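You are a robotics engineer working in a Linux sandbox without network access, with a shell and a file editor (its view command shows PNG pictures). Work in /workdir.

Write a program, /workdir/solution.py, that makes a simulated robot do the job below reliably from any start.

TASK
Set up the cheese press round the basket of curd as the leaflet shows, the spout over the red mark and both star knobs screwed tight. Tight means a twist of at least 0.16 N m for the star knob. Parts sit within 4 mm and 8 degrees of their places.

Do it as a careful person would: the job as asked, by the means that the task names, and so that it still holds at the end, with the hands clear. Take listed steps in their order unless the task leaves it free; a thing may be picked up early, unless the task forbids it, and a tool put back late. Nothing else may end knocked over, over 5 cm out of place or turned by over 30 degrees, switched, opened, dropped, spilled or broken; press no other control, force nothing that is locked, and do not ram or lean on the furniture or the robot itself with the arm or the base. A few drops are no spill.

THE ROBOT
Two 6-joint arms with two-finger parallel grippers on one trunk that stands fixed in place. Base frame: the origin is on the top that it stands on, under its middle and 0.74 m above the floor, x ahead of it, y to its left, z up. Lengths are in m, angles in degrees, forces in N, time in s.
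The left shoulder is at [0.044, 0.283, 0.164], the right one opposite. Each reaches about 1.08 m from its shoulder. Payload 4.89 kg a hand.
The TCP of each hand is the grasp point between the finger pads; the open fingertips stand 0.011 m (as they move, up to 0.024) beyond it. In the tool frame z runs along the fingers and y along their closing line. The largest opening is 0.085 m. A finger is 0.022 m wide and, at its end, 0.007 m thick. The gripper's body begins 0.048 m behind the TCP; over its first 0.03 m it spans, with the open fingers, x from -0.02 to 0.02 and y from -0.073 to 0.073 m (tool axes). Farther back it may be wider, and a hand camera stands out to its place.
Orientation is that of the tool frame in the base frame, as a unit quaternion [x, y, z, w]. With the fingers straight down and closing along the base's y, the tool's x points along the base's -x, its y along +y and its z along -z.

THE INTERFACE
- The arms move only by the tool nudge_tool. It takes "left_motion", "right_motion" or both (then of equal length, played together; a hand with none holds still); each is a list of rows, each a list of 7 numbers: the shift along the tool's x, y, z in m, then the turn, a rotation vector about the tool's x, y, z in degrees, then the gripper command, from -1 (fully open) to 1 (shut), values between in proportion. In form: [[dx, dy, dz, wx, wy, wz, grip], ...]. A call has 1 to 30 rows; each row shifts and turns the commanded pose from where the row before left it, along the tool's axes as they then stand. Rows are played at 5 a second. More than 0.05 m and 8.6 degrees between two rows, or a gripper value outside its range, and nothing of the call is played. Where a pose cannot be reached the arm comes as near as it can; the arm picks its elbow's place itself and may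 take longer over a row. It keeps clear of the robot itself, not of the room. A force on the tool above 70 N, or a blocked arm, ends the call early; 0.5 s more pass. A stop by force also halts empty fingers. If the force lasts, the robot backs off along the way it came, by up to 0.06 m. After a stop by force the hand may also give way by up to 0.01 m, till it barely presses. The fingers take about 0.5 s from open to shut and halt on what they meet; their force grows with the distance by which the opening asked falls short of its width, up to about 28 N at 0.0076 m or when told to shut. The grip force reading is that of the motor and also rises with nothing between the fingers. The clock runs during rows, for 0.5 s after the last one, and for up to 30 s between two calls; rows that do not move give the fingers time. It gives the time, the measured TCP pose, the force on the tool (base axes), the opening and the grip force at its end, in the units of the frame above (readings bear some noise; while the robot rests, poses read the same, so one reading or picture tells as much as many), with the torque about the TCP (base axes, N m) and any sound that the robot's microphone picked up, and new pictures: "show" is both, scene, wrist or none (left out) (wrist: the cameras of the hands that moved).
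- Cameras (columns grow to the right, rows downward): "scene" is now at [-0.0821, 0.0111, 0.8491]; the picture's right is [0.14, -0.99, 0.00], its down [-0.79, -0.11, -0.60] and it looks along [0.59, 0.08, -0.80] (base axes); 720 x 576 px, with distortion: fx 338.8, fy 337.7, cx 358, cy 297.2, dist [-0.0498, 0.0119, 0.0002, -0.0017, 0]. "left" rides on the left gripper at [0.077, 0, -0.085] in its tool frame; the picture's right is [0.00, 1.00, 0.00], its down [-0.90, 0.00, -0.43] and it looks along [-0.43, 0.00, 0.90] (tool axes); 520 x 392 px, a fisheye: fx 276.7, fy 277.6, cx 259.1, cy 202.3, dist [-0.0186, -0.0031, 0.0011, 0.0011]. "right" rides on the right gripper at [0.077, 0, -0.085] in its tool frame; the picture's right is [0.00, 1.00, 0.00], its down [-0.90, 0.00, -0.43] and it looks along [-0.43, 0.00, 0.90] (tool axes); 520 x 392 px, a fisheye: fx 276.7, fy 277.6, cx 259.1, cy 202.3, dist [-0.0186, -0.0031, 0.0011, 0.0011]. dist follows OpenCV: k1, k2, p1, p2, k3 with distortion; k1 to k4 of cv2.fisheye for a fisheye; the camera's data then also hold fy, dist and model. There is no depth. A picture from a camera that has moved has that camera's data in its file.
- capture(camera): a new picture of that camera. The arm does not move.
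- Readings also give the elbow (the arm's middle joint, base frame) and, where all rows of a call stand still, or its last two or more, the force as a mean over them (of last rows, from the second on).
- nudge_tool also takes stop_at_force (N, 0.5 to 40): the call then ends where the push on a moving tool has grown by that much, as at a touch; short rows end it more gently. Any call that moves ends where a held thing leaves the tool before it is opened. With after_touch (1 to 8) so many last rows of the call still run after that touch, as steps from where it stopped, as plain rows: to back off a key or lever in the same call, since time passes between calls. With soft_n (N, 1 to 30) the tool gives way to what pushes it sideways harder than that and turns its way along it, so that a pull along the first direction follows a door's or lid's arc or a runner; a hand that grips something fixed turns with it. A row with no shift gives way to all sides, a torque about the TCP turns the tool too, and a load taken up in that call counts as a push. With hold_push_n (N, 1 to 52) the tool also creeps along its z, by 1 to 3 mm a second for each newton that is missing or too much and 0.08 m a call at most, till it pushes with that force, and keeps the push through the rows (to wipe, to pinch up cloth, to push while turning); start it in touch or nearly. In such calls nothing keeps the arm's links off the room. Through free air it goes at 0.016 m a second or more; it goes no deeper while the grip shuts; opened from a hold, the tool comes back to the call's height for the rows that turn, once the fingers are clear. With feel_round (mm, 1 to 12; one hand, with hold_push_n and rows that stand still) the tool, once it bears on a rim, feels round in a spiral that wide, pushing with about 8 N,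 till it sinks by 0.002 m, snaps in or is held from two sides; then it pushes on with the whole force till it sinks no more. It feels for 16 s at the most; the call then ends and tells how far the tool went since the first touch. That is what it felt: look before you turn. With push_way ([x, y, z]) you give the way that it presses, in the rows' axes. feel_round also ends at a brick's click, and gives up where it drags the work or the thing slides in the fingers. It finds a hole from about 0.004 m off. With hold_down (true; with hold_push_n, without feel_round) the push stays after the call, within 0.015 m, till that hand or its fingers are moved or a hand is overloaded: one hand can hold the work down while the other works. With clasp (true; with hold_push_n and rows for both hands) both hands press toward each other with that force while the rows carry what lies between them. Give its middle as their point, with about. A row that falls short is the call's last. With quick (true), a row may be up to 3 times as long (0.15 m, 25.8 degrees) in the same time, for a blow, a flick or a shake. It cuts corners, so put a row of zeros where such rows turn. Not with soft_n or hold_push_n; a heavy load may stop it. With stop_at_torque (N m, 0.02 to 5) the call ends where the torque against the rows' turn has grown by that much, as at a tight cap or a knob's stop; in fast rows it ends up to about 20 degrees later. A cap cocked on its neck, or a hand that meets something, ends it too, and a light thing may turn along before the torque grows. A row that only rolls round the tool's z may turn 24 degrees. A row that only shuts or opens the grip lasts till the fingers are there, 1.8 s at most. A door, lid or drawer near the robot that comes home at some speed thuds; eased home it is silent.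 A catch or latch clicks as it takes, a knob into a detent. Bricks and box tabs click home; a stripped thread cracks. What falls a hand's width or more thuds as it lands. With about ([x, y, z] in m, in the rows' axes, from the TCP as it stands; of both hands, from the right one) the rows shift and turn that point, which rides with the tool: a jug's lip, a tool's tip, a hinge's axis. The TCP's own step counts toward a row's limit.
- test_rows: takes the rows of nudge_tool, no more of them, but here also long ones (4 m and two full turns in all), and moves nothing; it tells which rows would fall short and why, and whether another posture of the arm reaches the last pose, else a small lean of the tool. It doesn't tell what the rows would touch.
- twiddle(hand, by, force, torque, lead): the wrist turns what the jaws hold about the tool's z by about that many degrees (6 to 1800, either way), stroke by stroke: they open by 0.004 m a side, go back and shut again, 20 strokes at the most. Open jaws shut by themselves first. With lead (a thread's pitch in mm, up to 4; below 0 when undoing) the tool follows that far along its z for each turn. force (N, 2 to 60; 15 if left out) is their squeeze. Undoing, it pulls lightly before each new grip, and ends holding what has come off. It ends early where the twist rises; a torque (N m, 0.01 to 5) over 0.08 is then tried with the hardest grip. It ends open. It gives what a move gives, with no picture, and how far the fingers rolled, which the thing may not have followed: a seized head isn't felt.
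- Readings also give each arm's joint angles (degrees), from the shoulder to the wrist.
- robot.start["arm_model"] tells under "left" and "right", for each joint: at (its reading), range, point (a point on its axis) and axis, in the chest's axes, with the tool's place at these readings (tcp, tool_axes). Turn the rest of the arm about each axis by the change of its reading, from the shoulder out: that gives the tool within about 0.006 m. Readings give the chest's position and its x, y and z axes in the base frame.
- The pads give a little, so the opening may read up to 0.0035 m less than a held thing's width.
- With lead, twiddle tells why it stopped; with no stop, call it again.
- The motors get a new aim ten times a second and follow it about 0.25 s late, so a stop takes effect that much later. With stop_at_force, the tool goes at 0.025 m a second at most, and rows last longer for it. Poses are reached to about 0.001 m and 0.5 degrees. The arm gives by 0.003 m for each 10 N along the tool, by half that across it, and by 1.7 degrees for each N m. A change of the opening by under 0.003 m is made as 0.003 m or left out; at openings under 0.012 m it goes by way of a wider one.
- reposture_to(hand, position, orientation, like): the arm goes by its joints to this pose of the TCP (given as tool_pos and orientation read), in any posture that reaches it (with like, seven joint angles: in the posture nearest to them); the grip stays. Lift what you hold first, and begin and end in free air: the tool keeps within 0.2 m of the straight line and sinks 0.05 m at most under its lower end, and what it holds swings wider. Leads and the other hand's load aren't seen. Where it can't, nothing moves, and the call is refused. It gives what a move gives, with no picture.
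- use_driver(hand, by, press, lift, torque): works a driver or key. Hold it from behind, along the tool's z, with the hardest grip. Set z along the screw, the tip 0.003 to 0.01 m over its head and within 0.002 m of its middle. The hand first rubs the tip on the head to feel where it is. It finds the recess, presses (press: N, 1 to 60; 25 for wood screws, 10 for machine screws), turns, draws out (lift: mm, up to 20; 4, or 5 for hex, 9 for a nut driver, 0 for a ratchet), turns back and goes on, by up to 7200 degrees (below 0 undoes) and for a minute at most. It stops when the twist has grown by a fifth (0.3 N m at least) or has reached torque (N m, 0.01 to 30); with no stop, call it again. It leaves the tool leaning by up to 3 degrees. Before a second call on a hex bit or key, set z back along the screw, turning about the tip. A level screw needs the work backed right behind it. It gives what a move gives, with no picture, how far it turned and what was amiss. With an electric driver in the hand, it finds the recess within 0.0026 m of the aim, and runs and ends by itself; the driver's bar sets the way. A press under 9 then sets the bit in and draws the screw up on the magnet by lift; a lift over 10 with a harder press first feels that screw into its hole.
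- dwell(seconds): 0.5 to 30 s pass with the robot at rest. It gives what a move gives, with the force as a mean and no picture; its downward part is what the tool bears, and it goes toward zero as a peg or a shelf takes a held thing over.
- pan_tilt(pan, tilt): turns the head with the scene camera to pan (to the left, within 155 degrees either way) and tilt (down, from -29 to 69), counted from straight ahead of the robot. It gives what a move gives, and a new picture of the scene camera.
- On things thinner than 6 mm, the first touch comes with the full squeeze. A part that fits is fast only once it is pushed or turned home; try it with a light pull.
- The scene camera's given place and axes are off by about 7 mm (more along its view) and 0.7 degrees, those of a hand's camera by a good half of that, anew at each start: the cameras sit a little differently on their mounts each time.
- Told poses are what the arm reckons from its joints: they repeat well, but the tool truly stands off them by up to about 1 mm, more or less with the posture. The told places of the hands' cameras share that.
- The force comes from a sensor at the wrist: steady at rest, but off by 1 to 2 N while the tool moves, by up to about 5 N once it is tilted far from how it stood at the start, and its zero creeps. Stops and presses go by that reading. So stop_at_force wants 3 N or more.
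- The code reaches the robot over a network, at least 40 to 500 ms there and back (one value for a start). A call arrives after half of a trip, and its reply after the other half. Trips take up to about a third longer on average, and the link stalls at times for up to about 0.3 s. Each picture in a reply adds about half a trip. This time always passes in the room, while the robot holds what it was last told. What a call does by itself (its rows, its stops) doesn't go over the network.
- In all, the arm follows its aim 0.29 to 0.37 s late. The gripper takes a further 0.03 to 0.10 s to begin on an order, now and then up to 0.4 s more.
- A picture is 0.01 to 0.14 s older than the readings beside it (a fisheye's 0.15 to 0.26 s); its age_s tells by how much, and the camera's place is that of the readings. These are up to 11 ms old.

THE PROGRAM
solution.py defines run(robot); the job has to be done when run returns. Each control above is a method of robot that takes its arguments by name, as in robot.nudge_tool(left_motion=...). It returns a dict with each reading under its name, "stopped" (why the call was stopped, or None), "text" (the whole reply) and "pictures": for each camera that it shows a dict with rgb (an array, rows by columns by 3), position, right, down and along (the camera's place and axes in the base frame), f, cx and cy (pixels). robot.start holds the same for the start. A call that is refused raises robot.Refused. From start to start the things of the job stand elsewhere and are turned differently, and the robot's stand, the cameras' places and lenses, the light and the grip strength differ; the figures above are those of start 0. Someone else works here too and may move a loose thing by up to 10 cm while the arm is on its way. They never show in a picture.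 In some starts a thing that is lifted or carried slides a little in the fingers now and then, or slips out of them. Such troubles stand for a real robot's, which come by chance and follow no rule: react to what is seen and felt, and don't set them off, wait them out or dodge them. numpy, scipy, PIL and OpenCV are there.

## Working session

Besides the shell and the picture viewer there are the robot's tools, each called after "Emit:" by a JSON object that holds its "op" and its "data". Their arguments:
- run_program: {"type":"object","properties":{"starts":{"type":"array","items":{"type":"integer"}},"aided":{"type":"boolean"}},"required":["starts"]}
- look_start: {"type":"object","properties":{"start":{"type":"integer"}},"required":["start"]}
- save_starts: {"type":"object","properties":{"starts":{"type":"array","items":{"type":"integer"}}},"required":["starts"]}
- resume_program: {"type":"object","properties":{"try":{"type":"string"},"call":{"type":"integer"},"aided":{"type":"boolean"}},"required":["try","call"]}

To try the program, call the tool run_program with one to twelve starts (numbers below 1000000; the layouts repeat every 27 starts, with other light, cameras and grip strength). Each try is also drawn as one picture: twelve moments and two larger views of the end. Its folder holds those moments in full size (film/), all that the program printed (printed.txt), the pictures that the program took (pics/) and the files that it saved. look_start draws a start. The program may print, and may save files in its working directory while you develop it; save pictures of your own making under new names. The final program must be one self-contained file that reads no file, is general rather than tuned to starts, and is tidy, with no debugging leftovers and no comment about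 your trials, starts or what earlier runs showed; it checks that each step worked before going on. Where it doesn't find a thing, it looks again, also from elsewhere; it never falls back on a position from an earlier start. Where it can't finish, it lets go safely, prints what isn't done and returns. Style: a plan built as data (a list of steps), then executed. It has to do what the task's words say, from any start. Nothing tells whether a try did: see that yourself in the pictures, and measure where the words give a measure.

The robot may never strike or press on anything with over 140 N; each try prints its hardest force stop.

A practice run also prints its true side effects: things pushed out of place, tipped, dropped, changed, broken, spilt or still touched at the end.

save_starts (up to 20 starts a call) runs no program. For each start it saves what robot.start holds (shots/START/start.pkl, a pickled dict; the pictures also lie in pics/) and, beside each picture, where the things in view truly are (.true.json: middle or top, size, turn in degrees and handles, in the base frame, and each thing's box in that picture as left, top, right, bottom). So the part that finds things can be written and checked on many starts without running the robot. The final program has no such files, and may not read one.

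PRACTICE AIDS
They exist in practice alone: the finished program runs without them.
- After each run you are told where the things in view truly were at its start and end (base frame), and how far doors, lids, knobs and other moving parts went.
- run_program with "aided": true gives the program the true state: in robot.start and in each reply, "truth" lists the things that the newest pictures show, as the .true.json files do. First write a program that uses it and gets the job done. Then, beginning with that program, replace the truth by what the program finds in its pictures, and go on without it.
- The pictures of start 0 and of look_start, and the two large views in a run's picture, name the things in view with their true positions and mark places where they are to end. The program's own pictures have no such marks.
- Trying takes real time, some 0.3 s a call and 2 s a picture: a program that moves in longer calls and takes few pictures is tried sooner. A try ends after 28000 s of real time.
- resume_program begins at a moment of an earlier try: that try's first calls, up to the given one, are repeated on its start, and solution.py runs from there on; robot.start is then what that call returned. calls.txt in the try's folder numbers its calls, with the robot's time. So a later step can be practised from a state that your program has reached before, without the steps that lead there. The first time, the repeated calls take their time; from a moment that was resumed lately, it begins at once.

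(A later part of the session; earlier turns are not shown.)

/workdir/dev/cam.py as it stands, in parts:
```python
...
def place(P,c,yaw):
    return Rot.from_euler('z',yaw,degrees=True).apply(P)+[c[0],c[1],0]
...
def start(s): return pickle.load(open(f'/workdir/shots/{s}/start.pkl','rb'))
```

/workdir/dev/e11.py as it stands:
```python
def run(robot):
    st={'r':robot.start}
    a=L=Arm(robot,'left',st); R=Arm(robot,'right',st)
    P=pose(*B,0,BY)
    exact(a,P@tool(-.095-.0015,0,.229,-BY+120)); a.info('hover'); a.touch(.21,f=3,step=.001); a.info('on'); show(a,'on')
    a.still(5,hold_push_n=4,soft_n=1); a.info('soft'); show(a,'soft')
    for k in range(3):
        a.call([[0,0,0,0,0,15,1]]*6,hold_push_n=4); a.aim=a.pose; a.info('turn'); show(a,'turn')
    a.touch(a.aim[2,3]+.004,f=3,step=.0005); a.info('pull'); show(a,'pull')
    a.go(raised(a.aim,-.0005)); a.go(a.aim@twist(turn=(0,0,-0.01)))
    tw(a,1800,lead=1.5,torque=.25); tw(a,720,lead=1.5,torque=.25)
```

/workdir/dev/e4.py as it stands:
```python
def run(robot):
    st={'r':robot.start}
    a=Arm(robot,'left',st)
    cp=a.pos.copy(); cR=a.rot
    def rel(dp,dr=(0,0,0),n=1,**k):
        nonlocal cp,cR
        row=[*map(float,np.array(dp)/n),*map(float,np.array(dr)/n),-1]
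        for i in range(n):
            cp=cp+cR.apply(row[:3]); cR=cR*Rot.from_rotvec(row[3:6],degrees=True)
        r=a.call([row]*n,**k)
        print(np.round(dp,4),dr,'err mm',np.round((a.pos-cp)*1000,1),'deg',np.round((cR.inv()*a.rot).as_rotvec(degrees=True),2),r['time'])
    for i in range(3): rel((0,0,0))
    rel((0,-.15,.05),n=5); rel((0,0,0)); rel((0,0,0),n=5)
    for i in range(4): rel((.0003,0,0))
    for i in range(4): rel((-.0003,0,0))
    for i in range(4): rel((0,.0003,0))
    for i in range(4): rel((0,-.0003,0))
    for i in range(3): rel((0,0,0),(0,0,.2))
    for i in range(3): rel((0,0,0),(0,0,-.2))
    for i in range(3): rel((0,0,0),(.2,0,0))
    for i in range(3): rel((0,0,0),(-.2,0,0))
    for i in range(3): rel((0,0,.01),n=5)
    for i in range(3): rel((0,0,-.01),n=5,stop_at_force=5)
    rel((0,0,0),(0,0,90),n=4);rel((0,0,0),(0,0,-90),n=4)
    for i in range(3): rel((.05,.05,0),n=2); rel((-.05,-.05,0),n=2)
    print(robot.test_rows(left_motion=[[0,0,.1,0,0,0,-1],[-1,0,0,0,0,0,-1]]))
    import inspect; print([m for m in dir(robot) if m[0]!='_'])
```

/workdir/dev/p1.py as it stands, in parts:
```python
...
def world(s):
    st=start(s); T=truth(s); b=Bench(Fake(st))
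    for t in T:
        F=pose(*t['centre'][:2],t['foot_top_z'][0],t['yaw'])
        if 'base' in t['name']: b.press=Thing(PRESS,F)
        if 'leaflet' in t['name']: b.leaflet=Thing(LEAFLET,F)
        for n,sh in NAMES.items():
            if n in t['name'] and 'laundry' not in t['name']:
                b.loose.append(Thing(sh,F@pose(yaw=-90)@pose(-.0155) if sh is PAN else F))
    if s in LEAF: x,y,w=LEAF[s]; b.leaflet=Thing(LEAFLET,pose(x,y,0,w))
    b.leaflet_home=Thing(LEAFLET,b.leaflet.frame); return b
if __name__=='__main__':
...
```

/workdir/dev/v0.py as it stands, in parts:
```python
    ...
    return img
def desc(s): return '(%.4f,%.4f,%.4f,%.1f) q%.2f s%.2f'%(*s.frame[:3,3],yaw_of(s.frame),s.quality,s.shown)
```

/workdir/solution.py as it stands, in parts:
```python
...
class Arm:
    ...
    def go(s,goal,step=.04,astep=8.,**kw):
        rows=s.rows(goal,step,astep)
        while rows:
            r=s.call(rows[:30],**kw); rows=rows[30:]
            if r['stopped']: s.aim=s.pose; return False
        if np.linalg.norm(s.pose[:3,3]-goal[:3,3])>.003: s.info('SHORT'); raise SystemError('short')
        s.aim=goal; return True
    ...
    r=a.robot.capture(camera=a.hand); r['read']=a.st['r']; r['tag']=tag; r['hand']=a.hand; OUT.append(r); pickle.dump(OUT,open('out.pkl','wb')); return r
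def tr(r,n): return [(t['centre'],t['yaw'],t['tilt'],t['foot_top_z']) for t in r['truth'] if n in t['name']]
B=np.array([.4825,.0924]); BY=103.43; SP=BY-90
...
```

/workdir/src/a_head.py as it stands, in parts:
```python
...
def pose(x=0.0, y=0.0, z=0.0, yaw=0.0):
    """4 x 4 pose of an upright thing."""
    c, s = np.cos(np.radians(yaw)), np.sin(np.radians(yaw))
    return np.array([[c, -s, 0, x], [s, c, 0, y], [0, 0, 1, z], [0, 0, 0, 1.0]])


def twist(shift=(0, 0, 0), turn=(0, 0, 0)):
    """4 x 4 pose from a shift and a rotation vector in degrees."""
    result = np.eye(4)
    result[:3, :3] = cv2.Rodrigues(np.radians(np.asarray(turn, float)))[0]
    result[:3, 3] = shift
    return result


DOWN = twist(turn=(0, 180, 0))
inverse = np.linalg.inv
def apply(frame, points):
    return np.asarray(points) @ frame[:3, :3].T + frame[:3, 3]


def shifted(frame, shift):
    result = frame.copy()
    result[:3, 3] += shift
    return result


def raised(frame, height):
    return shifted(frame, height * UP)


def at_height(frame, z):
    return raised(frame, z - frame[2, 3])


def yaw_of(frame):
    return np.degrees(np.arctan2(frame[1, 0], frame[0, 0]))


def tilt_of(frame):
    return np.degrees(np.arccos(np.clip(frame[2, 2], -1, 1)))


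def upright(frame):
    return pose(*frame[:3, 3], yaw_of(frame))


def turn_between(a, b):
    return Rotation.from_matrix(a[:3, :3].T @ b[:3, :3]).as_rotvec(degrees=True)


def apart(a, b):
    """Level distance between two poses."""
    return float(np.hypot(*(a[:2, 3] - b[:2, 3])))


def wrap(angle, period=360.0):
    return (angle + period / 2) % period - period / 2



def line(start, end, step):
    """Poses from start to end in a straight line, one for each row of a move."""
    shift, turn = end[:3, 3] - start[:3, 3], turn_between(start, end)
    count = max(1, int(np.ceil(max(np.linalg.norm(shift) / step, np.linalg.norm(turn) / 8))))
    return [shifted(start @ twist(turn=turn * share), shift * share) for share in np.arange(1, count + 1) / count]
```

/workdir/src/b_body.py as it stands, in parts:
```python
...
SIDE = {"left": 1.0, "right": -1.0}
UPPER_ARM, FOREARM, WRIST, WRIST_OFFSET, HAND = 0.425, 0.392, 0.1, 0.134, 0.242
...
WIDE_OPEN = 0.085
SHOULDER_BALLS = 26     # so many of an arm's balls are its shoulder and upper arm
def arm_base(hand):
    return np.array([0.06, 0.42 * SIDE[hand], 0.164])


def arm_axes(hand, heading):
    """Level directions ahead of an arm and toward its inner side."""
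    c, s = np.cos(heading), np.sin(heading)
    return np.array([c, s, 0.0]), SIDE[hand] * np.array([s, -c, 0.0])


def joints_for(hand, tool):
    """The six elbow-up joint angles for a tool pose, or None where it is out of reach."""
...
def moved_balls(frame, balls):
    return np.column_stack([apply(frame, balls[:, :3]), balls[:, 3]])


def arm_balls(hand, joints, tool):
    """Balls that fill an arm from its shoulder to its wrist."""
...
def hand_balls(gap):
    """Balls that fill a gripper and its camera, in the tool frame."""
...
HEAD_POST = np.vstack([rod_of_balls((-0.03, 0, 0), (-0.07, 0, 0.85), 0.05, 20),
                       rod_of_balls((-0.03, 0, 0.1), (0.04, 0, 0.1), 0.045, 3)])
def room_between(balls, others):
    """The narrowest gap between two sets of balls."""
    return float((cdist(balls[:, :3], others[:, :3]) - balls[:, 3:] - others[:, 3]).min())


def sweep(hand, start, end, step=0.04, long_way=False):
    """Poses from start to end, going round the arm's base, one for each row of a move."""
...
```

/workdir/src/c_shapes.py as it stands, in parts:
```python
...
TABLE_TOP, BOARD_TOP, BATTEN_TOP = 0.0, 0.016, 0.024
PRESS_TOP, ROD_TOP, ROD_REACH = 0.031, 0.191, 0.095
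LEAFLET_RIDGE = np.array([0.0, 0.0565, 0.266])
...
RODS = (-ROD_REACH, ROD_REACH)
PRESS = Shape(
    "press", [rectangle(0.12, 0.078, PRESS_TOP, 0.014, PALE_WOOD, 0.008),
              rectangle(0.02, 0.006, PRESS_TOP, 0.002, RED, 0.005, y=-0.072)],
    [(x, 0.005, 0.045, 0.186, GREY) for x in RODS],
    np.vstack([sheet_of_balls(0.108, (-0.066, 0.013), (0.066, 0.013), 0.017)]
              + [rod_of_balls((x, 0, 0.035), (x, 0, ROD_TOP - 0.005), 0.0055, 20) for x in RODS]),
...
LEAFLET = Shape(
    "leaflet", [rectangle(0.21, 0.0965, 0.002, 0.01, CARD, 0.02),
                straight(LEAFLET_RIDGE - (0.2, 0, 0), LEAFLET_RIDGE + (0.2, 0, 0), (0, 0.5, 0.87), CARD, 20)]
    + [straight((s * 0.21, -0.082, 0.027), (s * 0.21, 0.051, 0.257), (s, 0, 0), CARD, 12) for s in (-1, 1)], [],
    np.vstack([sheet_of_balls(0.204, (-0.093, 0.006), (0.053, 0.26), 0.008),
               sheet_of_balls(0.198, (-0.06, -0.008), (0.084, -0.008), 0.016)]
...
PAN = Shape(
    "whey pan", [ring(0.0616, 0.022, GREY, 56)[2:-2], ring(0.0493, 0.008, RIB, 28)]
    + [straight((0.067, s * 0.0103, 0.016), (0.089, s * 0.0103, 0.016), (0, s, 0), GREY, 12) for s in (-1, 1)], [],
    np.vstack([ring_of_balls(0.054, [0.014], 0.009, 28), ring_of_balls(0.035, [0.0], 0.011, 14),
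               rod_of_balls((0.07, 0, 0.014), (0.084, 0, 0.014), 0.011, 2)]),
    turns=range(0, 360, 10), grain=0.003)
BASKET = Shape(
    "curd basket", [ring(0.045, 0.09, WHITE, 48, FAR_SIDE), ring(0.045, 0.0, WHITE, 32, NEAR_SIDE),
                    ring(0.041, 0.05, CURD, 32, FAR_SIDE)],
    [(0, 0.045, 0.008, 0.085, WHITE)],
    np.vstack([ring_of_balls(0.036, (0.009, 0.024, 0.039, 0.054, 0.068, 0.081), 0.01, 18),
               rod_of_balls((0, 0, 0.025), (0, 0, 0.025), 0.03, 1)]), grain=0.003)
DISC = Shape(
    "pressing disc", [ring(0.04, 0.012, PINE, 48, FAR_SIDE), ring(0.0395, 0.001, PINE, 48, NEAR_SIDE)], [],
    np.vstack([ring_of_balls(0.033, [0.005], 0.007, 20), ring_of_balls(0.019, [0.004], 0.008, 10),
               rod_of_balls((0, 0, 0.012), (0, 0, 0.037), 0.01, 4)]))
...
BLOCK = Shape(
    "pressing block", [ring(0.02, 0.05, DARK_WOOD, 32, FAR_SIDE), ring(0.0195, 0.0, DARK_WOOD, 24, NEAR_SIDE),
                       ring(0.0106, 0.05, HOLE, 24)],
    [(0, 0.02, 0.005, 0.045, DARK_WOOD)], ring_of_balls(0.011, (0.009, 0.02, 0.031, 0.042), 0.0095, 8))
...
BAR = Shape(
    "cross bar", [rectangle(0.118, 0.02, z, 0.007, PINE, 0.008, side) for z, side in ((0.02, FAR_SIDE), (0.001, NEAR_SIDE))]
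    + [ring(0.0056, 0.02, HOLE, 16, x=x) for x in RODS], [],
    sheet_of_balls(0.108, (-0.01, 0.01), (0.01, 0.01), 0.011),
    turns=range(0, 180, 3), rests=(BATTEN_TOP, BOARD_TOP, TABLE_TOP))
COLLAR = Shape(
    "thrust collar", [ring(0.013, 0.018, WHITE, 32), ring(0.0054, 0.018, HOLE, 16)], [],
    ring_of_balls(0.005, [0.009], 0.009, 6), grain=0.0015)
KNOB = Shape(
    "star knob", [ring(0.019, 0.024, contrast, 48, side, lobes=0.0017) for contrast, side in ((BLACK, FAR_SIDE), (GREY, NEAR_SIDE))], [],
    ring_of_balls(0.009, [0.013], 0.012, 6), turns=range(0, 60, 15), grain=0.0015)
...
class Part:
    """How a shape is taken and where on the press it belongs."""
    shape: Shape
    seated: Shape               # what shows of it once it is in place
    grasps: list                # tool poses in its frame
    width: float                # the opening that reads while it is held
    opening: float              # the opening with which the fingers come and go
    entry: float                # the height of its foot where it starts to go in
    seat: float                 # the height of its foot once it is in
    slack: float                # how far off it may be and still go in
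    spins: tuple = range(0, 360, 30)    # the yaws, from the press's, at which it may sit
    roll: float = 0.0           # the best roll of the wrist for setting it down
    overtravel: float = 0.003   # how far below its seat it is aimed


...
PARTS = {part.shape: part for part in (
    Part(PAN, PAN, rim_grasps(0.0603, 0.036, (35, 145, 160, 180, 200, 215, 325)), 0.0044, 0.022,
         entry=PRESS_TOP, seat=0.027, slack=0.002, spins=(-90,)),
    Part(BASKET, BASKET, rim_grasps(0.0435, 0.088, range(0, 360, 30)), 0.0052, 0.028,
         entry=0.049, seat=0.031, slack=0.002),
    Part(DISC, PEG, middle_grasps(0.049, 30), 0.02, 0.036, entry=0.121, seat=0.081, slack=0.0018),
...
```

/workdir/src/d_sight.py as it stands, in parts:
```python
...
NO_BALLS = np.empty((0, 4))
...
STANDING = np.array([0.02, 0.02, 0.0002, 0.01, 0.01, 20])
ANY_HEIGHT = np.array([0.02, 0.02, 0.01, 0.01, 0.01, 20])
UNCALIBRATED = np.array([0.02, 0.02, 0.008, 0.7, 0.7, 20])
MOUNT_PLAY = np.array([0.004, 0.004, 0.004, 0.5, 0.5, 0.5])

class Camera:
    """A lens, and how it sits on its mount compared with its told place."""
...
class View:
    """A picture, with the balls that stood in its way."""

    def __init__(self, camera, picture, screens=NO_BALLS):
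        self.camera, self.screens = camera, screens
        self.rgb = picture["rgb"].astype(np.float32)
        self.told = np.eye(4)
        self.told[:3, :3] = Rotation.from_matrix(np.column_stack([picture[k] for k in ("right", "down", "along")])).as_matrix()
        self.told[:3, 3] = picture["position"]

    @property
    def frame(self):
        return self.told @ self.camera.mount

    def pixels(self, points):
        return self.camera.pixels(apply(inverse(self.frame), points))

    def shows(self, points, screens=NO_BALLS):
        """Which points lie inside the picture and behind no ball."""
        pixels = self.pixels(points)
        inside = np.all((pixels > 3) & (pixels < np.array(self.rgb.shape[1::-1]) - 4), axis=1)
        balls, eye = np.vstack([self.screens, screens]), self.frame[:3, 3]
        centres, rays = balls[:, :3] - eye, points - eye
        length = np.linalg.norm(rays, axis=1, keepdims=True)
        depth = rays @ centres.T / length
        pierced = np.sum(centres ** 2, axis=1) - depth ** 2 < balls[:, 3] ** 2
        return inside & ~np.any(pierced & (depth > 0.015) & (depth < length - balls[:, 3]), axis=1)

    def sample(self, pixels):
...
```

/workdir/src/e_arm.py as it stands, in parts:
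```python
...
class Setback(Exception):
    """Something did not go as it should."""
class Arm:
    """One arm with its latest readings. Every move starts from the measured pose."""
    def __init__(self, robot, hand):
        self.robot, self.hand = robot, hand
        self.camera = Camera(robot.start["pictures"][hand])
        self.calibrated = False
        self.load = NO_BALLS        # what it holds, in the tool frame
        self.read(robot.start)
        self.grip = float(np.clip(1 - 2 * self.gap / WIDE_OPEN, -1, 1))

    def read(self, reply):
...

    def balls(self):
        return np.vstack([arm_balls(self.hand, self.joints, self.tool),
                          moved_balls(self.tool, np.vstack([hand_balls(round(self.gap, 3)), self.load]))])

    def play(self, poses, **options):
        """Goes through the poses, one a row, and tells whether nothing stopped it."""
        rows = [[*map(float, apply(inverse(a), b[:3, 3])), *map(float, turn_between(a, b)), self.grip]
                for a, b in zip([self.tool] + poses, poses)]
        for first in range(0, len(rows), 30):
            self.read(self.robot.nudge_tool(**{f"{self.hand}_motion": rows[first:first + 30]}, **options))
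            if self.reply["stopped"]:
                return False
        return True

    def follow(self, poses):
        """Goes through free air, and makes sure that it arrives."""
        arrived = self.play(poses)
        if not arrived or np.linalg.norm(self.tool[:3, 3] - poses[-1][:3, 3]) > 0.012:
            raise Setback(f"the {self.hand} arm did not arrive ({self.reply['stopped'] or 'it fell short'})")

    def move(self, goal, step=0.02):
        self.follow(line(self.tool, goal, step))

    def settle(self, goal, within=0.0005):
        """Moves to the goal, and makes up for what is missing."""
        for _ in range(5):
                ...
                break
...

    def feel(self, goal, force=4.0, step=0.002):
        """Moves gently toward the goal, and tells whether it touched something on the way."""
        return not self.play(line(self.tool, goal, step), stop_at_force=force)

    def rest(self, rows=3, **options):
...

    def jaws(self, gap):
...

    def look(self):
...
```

View /workdir/m.png

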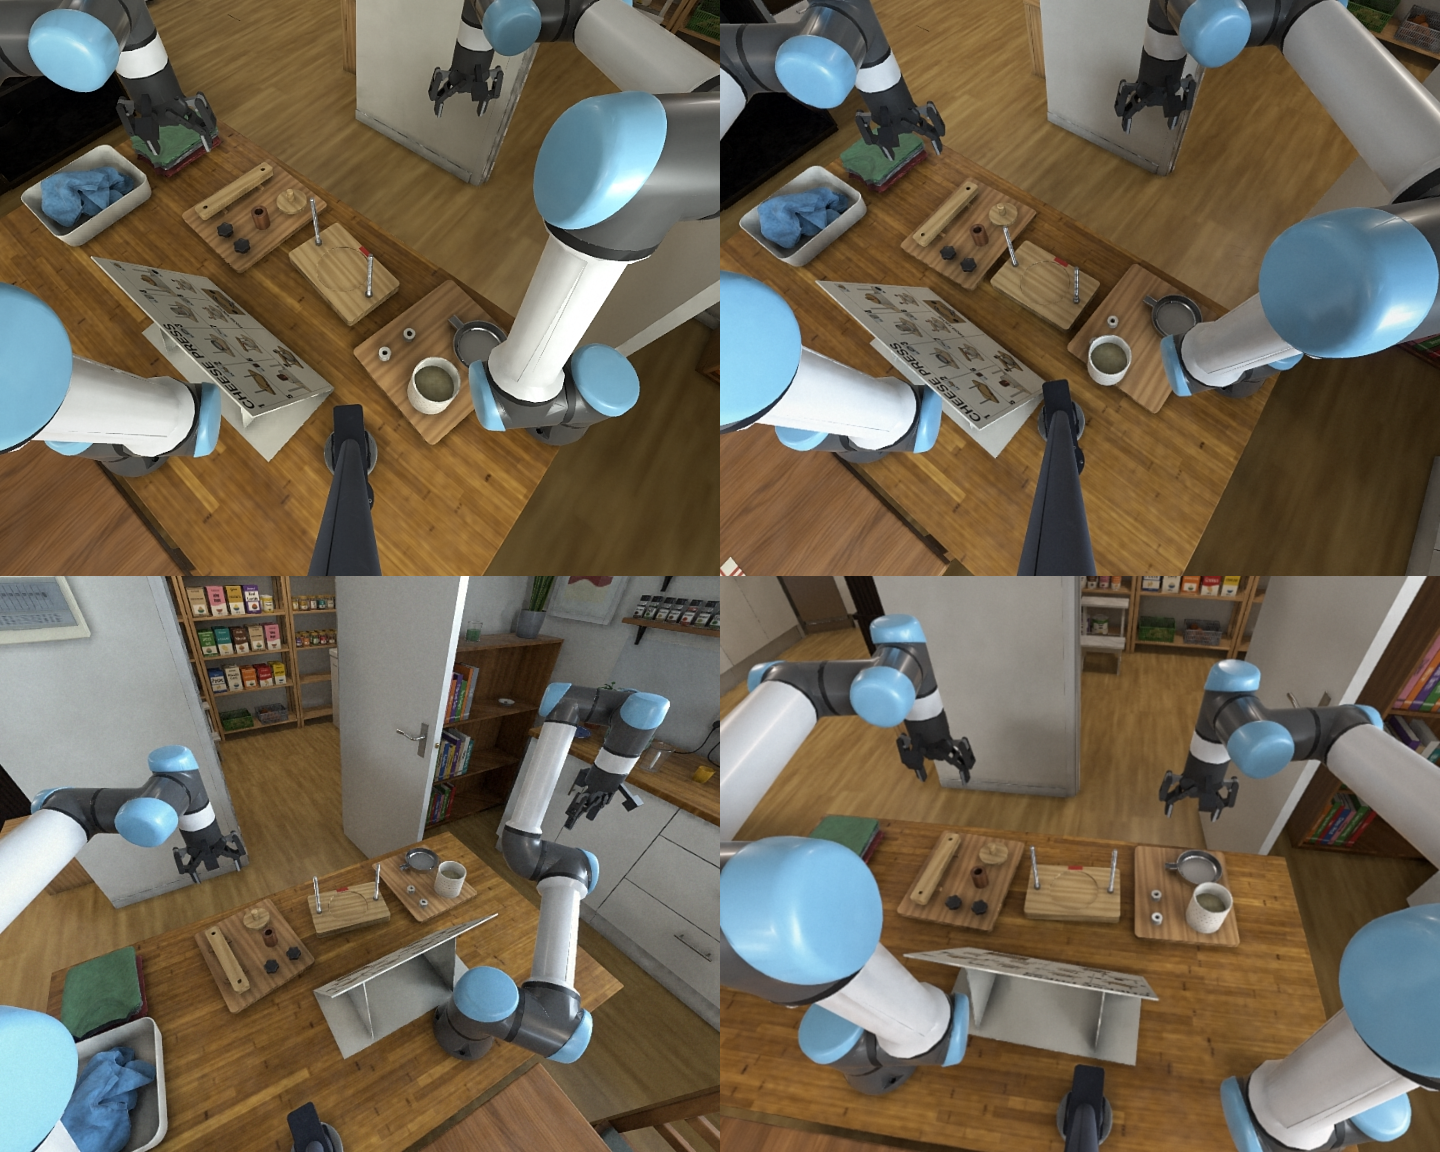

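```bash
cd /workdir/dev; cat v3.py; cat v4.py; python3 - <<'E'
from cam import *
for s in (0,1,9,10,25,4):
    st=start(s); print(s,[st[k] for k in ('left_tool_pos','right_tool_pos','left_joint angles','right_joint angles','head pan, tilt')])
print([k for k in st])
E
grep -h "tw \|twist\|twiddl" ../runs/01[5-8]*/printed.txt | cut -c1-600 | head -20
```

```text
exec(open('v0.py').read())
o=pickle.load(open('/workdir/runs/006_start19/out.pkl','rb'))
P=pickle.load(open('P19.pkl','rb'))
def tool_from(p):
    v=View(Camera(p),p); M=np.eye(4); M[:3,:3]=Rotation.from_matrix(np.array([[0,1,0],[-.903,0,-.4296],[-.4296,0,.903]]).T).as_matrix(); M[:3,3]=(.077,0,-.085)
    return v.told@inverse(M)
raw=[r['pictures'][r['hand']] for r in o]
cam=Camera(raw[0]); V=[View(cam,p,moved_balls(tool_from(p),hand_balls(.085))) for p in raw[:10]]
ref=inverse(V[0].told)@View(cam,P[0]).told
def md(M): return np.round(M[:3,3]*1000,2),np.round(turn_between(np.eye(4),M),3)
print('SIFT',md(ref))
f=find(V[0],PRESS,(.48,.09),.05,UNCALIBRATED)[0]; print(desc(f)); G=upright(at_height(f.frame,0))
for idx in ([0,1,4],[0,1,2,4,5],[0,2,5],[1,4],[0,1,4,7],range(7),range(10)):
    cam.mount=np.eye(4); t0=time.time(); f=fit(PRESS,G,[V[i] for i in idx],.012,calibrate=True); print(list(idx),desc(f),md(cam.mount),'%.2f'%(time.time()-t0))
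for v in V: print('  ',desc(fit(PRESS,f.frame,[v],.003)), desc(fit(PRESS,f.frame,[v],.003,ANY_HEIGHT)))
V=[View(Camera(p),p,moved_balls(tool_from(q),hand_balls(.085))) for p,q in zip(P,raw)]
ims=[]
for i in (0,7,10,11,12,13,14,16,17,19,20,22,23,24,26,27,32,33,35,36,37):
    v=V[i]; items=[]; print(i,[(t['name'][-6:],t['centre'][:2]) for t in o[i]['truth'] if 'board' not in t['name'] and 'cheese' not in t['name']])
    for sh in (PAN,BASKET,DISC,BLOCK,BAR,COLLAR,KNOB):
        t0=time.time(); F=find(v,sh,v.frame[:2,3]+.4*v.frame[2,3]*v.frame[:2,2]*2,.2)
        g=[f for f in F if f.quality>.5]
        if g: print('    ',sh.name,'%.1f'%(time.time()-t0),[desc(f) for f in g])
        items+=[(sh,f.frame) for f in g]
    ims.append(overlay(v,items,1))
save('/workdir/m.png',ims[:20],4)
exec(open('v0.py').read())
P=pickle.load(open('P19.pkl','rb'))
def tool_from(p):
    v=View(Camera(p),p); M=np.eye(4); M[:3,:3]=Rotation.from_matrix(np.array([[0,1,0],[-.903,0,-.4296],[-.4296,0,.903]]).T).as_matrix(); M[:3,3]=(.077,0,-.085)
    return v.told@inverse(M)
V=[View(Camera(p),p,moved_balls(tool_from(p),hand_balls(.085))+(0,0,0,.002)) for p in P]
def crop(v,sh,F,s=4,n=90):
    im=overlay(v,[(sh,F)],s); c=(v.pixels(apply(F,[[0,0,.03]]))[0]*s).astype(int); im=np.pad(im,((n*s,n*s),(n*s,n*s),(0,0)))
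    return cv2.resize(im[c[1]:c[1]+2*n*s,c[0]:c[0]+2*n*s],(400,400),interpolation=cv2.INTER_AREA)
ims=[]
for i in (22,23,24,26,29):
    f=fit(PAN,pose(.6215,-.257,.016,94),[V[i]],.003); print('pan',desc(f)); ims.append(crop(V[i],PAN,f.frame,n=110))
for i in (23,26,32,33,35):
    f=fit(BASKET,pose(.472,-.268,.016),[V[i]],.003); print('bas',desc(f)); ims.append(crop(V[i],BASKET,f.frame))
for i in (10,11,14,16,19):
    f=fit(KNOB,pose(.4465,.308,.016,35),[V[i]],.003); print('knob',desc(f)); ims.append(crop(V[i],KNOB,f.frame,8,45))
o=pickle.load(open('/workdir/runs/010_start19/out.pkl','rb'))
raw=pickle.load(open('/workdir/runs/006_start19/out.pkl','rb'))
def view(r):
    h=r['hand']; p=r['pictures'][h]; k=0 if h=='left' else 22; c=Camera(p); c.mount=inverse(View(c,raw[k]['pictures'][h]).told)@V[k].told
    return View(c,p,moved_balls(tool_of(r['read'],h),hand_balls(round(r['read'][h+'_finger_gap'],3)))+(0,0,0,.002))
PR=pose(.4827,.0925,0,103.4)
for i,sh,F in ((2,PAN,PR@pose(0,0,.027,-90)),(4,BASKET,PR@pose(0,0,.031)),(11,PEG,PR@pose(0,0,.081)),(15,PEG,PR@pose(0,0,.081)),(18,BLOCK,PR@pose(0,0,.093))):
    v=view(o[i]); f=fit(sh,F,[v],.003); print(o[i]['tag'],desc(f),'press',desc(fit(PRESS,PR,[v],.004))); ims.append(crop(v,sh,f.frame@pose(),4,70))
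for i,sh,z in ((7,DISC,.0496),(8,DISC,.0496),(14,BLOCK,.0543),(15,BLOCK,.0543),(22,BAR,.025)):
    v=view(o[i]); T=tool_of(o[i]['read'],'left'); F=T@DOWN@pose(0,0,-z); f=fit(sh,F,[v],.003,np.array([.003,.001,.002,.3,3,.3]),pivot=T); print(o[i]['tag'],desc(f),(inverse(T)@f.frame)[:3,3],turn_between(F,f.frame),'press',desc(fit(PRESS,PR,[v],.004,screens=moved_balls(F,sh.balls)))); ims.append(crop(v,sh,f.frame,3,100 if i<22 else 190))
save('/workdir/m.png',ims,5)
0 [[0.4072, 0.2441, 0.3474], [0.6539, -0.282, 0.2725], [6.7, -17.3, 0.0, 104.4, 87.2, 90.0, 6.7], [0.4, 14.6, 0.0, 84.4, 99.1, 90.1, 0.3], [8.1, 53.4]]
1 [[0.4929, 0.267, 0.3456], [0.6532, -0.2821, 0.2721], [2.5, -7.1, 0.0, 96.8, 89.6, 90.0, 2.5], [0.4, 14.6, 0.0, 84.4, 99.0, 90.0, 0.4], [-3.6, 61.5]]
9 [[0.52, 0.2106, 0.3279], [0.4959, -0.2621, 0.3486], [9.1, -0.6, 0.0, 93.3, 92.8, 90.0, 9.1], [3.1, -6.6, 0.0, 96.0, 89.5, 90.0, 3.0], [-9.4, 63.8]]
10 [[0.5389, 0.3655, 0.3388], [0.5388, -0.1557, 0.2994], [-9.7, -3.9, 0.0, 95.0, 91.0, 90.0, -9.7], [14.7, 5.5, 0.0, 91.2, 96.7, 90.0, 14.7], [7.2, 52.1]]
25 [[0.5611, -0.0061, 0.3104], [0.2561, -0.8761, 0.3716], [28.6, 20.9, 0.0, 70.4, 91.4, 90.0, 28.6], [128.9, -77.3, 0.0, 52.7, -24.6, 90.0, 129.0], [-27.8, 45.1]]
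4 [[0.6188, 0.2471, 0.3291], [0.6532, -0.2821, 0.2724], [3.9, 10.4, 0.0, 81.3, 91.8, 90.0, 4.0], [0.4, 14.6, 0.0, 84.4, 99.0, 90.0, 0.4], [-6.6, 63.2]]
['stopped', 'text', 'time', 'left_tool_pos', 'left_orientation', 'left_wrist_force', 'left_moment', 'left_finger_gap', 'left_grip_force', 'left_joint angles', 'left_elbow', 'right_tool_pos', 'right_orientation', 'right_wrist_force', 'right_moment', 'right_finger_gap', 'right_grip_force', 'right_joint angles', 'right_elbow', 'chest position', 'chest axes', 'head pan, tilt', 'pictures', 'arm_model']
tw 360         t=377.1 p=[0.4604, 0.1852, 0.219] F=[-0.3, -0.9, -0.2] M=[0.13, -0.04, -0.02] gap=0.0512 gf=0.0 stop= {'fingers rolled': 360.0, 'strokes': 4}
tw 360         t=407.3 p=[0.46, 0.1854, 0.2177] F=[-0.1, 0.0, 0.0] M=[0.0, -0.01, -0.03] gap=0.0512 gf=0.1 stop= {'fingers rolled': 360.0, 'strokes': 4}
tw 720         t=460.4 p=[0.459, 0.1854, 0.2156] F=[0.3, -0.2, 0.0] M=[0.03, 0.04, -0.02] gap=0.0512 gf=0.0 stop= {'fingers rolled': 720.0, 'strokes': 6}
tw 1440        t=506.0 p=[0.5018, -0.0023, 0.2206] F=[0.1, 0.0, 0.1] M=[0.0, 0.03, -0.02] gap=0.0 gf=18.1 stop=the grip shut on nothing {'heard': 'thud', 'fingers rolled': 180.0, 'strokes': 2}
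tw 720         t=508.4 p=[0.5018, -0.0023, 0.2206] F=[-0.1, -0.1, 0.2] M=[0.02, 0.0, -0.02] gap=0.0 gf=18.1 stop=the jaws are shut, and hold nothing {'fingers rolled': 0.0, 'strokes': 0}
tw 1800        t=562.8 p=[0.5047, -0.0004, 0.2176] F=[-0.4, -0.4, -0.2] M=[0.04, -0.04, -0.02] gap=0.0516 gf=0.1 stop= {'fingers rolled': 930.0, 'strokes': 6}
tw 720         t=616.1 p=[0.5043, -0.0004, 0.2162] F=[-0.2, -0.8, 0.0] M=[0.11, -0.01, -0.02] gap=0.0516 gf=0.1 stop= {'fingers rolled': 720.0, 'strokes': 5}
tw 420         t=665.7 p=[0.5034, -0.0013, 0.2162] F=[-0.4, -0.1, -0.1] M=[0.01, -0.03, -0.02] gap=0.0588 gf=0.0 stop=the twist at the wrist rose to the torque asked for {'fingers rolled': 377.0, 'strokes': 5}
    ['fingers rolled: 377.0', 'strokes: 5', 'stopped: the twist at the wrist rose to the torque asked for'] 12.74657901414281
tw 900         t=735.1 p=[0.4623, 0.1846, 0.2145] F=[-0.6, -0.4, 0.5] M=[0.06, -0.09, -0.02] gap=0.0516 gf=0.0 stop=the twist at the wrist rose to the torque asked for {'fingers rolled': 701.0, 'strokes': 7}
    ['fingers rolled: 701.0', 'strokes: 7', 'stopped: the twist at the wrist rose to the torque asked for'] 1.833543018203751
tw 720         t=747.8 p=[0.4623, 0.1846, 0.2148] F=[-0.8, -0.6, 0.3] M=[0.08, -0.1, -0.02] gap=0.0516 gf=0.1 stop=the twist at the wrist rose to the torque asked for {'fingers rolled': 0.0, 'strokes': 2}
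    ['fingers rolled: 0.0', 'strokes: 2', 'stopped: the twist at the wrist rose to the torque asked for'] 0.0
tw 720         t=776.1 p=[0.5039, -0.0005, 0.2132] F=[-0.3, -0.2, 0.3] M=[0.02, -0.03, -0.01] gap=0.0576 gf=0.1 stop=the twist at the wrist rose to the torque asked for {'fingers rolled': 6.0, 'strokes': 2}
    ['fingers rolled: 6.0', 'strokes: 2', 'stopped: the twist at the wrist rose to the torque asked for'] -14.932397977043136
```

```bash
cd /workdir; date; cat > src/f_bench.py <<'E'


# ---------------------------------------------------------------- what stands where, and the ways between

HOVER = 0.045           # how far a hand stands back before it takes something
OVER_RODS = 0.215       # the height of a carried part's foot over the press
LOOKOUT = 0.28          # the height of a hand that looks about
SURE = 0.65             # the quality from which a sighting is believed


@dataclass(eq=False)
class Thing:
    shape: Shape
    frame: np.ndarray

    def balls(self):
        return moved_balls(self.frame, self.shape.balls)


@dataclass
class Way:
    """How to take a loose part and put it in its place."""
    thing: Thing
    arm: Arm
    grasp: np.ndarray
    lean: float
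    spin: float = 0.0
    score: float = 0.0

    @property
    def tool(self):
        return self.thing.frame @ self.grasp @ twist(turn=(self.lean, 0, 0))


def backed(tool, distance):
    return tool @ twist((0, 0, -distance))


def balls_of(things):
    return np.vstack([NO_BALLS] + [thing.balls() for thing in things if thing])


def facing(hand, point, z, roll=0.0):
    """The fingers straight down over a point, the wrist rolled that far from its middle."""
    x, y = np.subtract(point[:2], arm_base(hand)[:2])
    heading = np.arctan2(y, x) + SIDE[hand] * np.arcsin(min(1.0, WRIST_OFFSET / np.hypot(x, y)))
    return pose(point[0], point[1], z, np.degrees(heading) + roll) @ DOWN


def roll_of(hand, tool):
    return wrap(yaw_of(tool @ DOWN) - yaw_of(facing(hand, tool[:2, 3], 0) @ DOWN))


def within_reach(hand, tool):
    """The pose, drawn toward the arm's base as far as it takes to reach it."""
    inward = (arm_base(hand) - tool[:3, 3]) * (1, 1, 0)
    for distance in np.arange(0, np.linalg.norm(inward) - 0.55, 0.006):
        nearer = shifted(tool, inward * distance / np.linalg.norm(inward))
        if joints_for(hand, nearer) is not None:
            return nearer
    return tool


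def room(hand, tool, obstacles, gap=WIDE_OPEN, load=NO_BALLS):
    """The room to spare round an arm at a tool pose; below 0 where it cannot be there."""
    joints = joints_for(hand, tool)
    if joints is None:
        return -1.0
    links = arm_balls(hand, joints, tool)
    gripper = moved_balls(tool, np.vstack([hand_balls(round(gap, 3)), load]))
    return min(room_between(links, obstacles) - 0.008, room_between(gripper, obstacles) - 0.002,
               room_between(gripper, links[:SHOULDER_BALLS]) - 0.015)


class Bench:
    """What the robot knows of its workplace."""

    def __init__(self, robot, wanted):
        self.robot = robot
        self.arms = [Arm(robot, hand) for hand in SIDE]
        self.head = Camera(robot.start["pictures"]["scene"])
        self.working = None         # the arm for which the other has made way
        self.press = self.leaflet = self.leaflet_home = None
        self.wanted = wanted        # shape and x on the press of the parts still to be put
        self.loose = []             # parts that have been seen and are not yet on the press
        self.stack = []             # parts on the press, with frames counted from the press's
        self.clues = []             # where parts were before they went missing

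    def other(self, arm):
        return self.arms[1 - self.arms.index(arm)]

    def stacked(self):
        return moved_balls(self.press.frame, balls_of(self.stack))

    def furniture(self):
        """What is in an arm's way everywhere."""
        return np.vstack([HEAD_POST, balls_of([self.press, self.leaflet])])

    def obstacles(self, but=None):
        return np.vstack([self.furniture(), self.stacked(), balls_of(thing for thing in self.loose if thing is not but)])

    def seat_of(self, shape, x):
        """A part's place in the press's frame: on a rod, or in line with the part below it."""
        middle = self.stack[-1].frame[:2, 3] if shape in (BASKET, DISC, BLOCK) and self.stack else (x, 0)
        return pose(*middle, PARTS[shape].seat)

    # ------------------------------------------------------------ moving about

    def route(self, arm, goal):
        """Poses that lead clear of everything to the goal, or None."""
        obstacles = np.vstack([self.obstacles(), self.other(arm).balls() + (0, 0, 0, 0.015)])

        def spare(tool):
            return room(arm.hand, tool, obstacles, arm.gap, arm.load)

        start = arm.tool
        if spare(goal) < 0 or not arm.elbow_up():
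            return None
        needed = max(-0.5, min(0.015, spare(start) - 0.003, spare(goal) - 0.003))
        for height in (0.0, 0.26, 0.31, 0.37, 0.45)[apart(start, goal) > 0.12:]:
            rise, drop = (within_reach(arm.hand, at_height(end, max(height, end[2, 3]))) for end in (start, goal))
            for long_way in (False, True):
                poses = line(start, rise, 0.03) + sweep(arm.hand, rise, drop, 0.035, long_way) + line(drop, goal, 0.03)
                poses = [within_reach(arm.hand, tool) for tool in poses]
                rolls = [roll_of(arm.hand, tool) for tool in [start] + poses]
                if np.abs(np.diff(rolls)).max() < 90 and all(spare(tool) > needed for tool in poses):
                    return [tool for a, b in zip([start] + poses, poses) for tool in line(a, b, 0.045)]
        return None

    def reach(self, arm, *goals):
        """Goes to the first of the goals to which there is a clear way, and tells whether there was one."""
        self.take_turn(arm)
        poses = next(filter(None, (self.route(arm, goal) for goal in goals)), None)
        if poses:
            arm.follow(poses)
        return bool(poses)

    def travel(self, arm, *goals):
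        if not self.reach(arm, *goals):
            raise Setback(f"the {arm.hand} arm finds no clear way")

    def take_turn(self, arm):
        """Has the other arm make way."""
        if self.working is not arm:
            spots = apply(self.press.frame, [(x, 0, 0) for x in np.arange(-0.4, 0.41, 0.1)])
            tools = [within_reach(arm.hand, facing(arm.hand, spot, z)) for spot in spots for z in (0.05, 0.3)]
            postures = [(joints_for(arm.hand, tool), tool) for tool in tools]
            if self.other(arm).elbow_up():
                self.park(self.other(arm), np.vstack([arm_balls(arm.hand, *p) for p in postures if p[0] is not None]))
            if not arm.elbow_up():
                self.park(arm, self.other(arm).balls())
            self.working = arm

    def park(self, arm, busy):
        """Folds an arm up high, away from the balls busy and from where the leaflet stands or has to go."""
        base, spots = arm_base(arm.hand), []
        now = np.degrees(np.arctan2(*(arm.tool[:3, 3] - base)[1::-1]))
        stands = np.vstack([self.furniture(), balls_of([self.leaflet_home])])
        for swing, radius, z in product(range(-100, 101, 10), (0.3, 0.4), (0.45, 0.6)):
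            tool = facing(arm.hand, apply(pose(*base, now + swing), (radius, 0, 0)), z)
            joints = joints_for(arm.hand, tool)
            if joints is not None and abs(joints[0]) < 75:
                clear = min(room_between(arm_balls(arm.hand, joints, tool), busy) / 0.15,
                            room(arm.hand, tool, stands) / 0.025, 1.0)
                spots.append((clear - 0.001 * abs(swing) - 0.1 * (z - radius), tool))
        for _, tool in sorted(spots, key=lambda spot: -spot[0]):
            if poses := self.route(arm, tool):
                return arm.follow(poses)
            if not arm.elbow_up() and arm.refold(tool):
                return

    def lookouts(self, arm, point, z=LOOKOUT, rolls=(0, 45, -45, 90, -90)):
        """Poses from which a hand's camera sees a point: over it, else nearer to the press."""
        return [within_reach(arm.hand, facing(arm.hand, (1 - share) * point[:2] + share * self.press.frame[:2, 3], z, roll))
                for share in (0, 0.25, 0.5, 0.75) for roll in rolls]

    # ------------------------------------------------------------ choosing a hand and a grasp

    def best_way(self, shape, x, alone=False):
        """The roomiest way to bring a loose part to x on the press, or None. Alone, the other parts do not count."""
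        part, target = PARTS[shape], self.press.frame @ self.seat_of(shape, x)
        rods = moved_balls(self.press.frame, PRESS.balls[PRESS.balls[:, 2] > 0.05]) if part.entry < ROD_TOP else NO_BALLS
        round_seat = np.vstack([HEAD_POST, balls_of([self.leaflet]), rods])

        @lru_cache(maxsize=None)
        def at_seat(hand, rounded):
            tool = target @ np.reshape(rounded, (4, 4))
            spare = min(room(hand, raised(tool, lift), round_seat, part.opening) for lift in (0, OVER_RODS - part.seat))
            return min(spare, 0.02) - 2e-5 * abs(roll_of(hand, tool) - part.roll) * (spare > 0)

        ways = []
        for thing, arm in product((thing for thing in self.loose if thing.shape is shape), self.arms):
            round_thing = self.furniture() if alone else self.obstacles(but=thing)
            for grasp in part.grasps:
                for lean in part.leans:
                    way = Way(thing, arm, grasp, lean)
                    spare = min(room(arm.hand, backed(way.tool, back), round_thing, part.opening) for back in (0, HOVER))
                    if spare > 0:
                        seat, way.spin = max((at_seat(arm.hand, tuple((pose(yaw=spin) @ grasp).round(5).flat)), spin)
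                                             for spin in part.spins)
                        way.score = (min(spare, 0.02) + seat - 0.001 * abs(lean) - 1e-5 * abs(roll_of(arm.hand, way.tool))
                                     + 0.015 * (arm is self.working and not alone))
                        if seat > 0:
                            ways.append(way)
                        break
        return max(ways, key=lambda way: way.score, default=None)

    # ------------------------------------------------------------ keeping track of things

    def head_view(self, reply=None):
        picture = (reply or self.robot.capture(camera="scene"))["pictures"]["scene"]
        return View(self.head, picture, np.vstack([arm.balls() for arm in self.arms]))

    def refit_press(self, views, screens=NO_BALLS):
        """Measures the press anew, for it may have been nudged."""
        screens = np.vstack([screens, self.stacked(), balls_of([self.leaflet])])
        seen = fit(PRESS, self.press.frame, views, 0.005, screens=screens)
        if seen.quality < 0.5:
            seen = fit(PRESS, find(views[-1], PRESS, self.press.frame[:2, 3], 0.13)[0].frame, views[-1:], 0.005, screens=screens)
        if seen.quality < 0.5:
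            raise Setback("the press is not to be seen")
        self.press.frame = at_height(upright(seen.frame), TABLE_TOP)

    def missing(self):
        return Counter(shape for shape, _ in self.wanted) - Counter(thing.shape for thing in self.loose)

    def lose(self, thing):
        self.loose.remove(thing)
        self.clues.append(thing.frame[:3, 3])

    def note(self, view, middle, radius):
        """Strikes off the loose parts that are gone, and looks round a point for those that are missing."""
        for thing in list(self.loose):
            seen = fit(thing.shape, thing.frame, [view], 0.008, screens=self.obstacles(but=thing))
            if seen.shown > 0.7 and (seen.quality < 0.5 or apart(seen.frame, thing.frame) > 0.015):
                self.lose(thing)
        found = [(seen.quality, Thing(shape, upright(seen.frame))) for shape in self.missing()
                 for seen in find(view, shape, middle, radius) if seen.quality > SURE and seen.shown > 0.6]
        for _, new in sorted(found, key=lambda item: -item[0]):
            if new.shape in self.missing() and room_between(new.balls(), self.obstacles()) > -0.008:
                self.loose.append(new)
E
python3 - <<'E'
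import re
p='/workdir/src/e_arm.py'; s=open(p).read()
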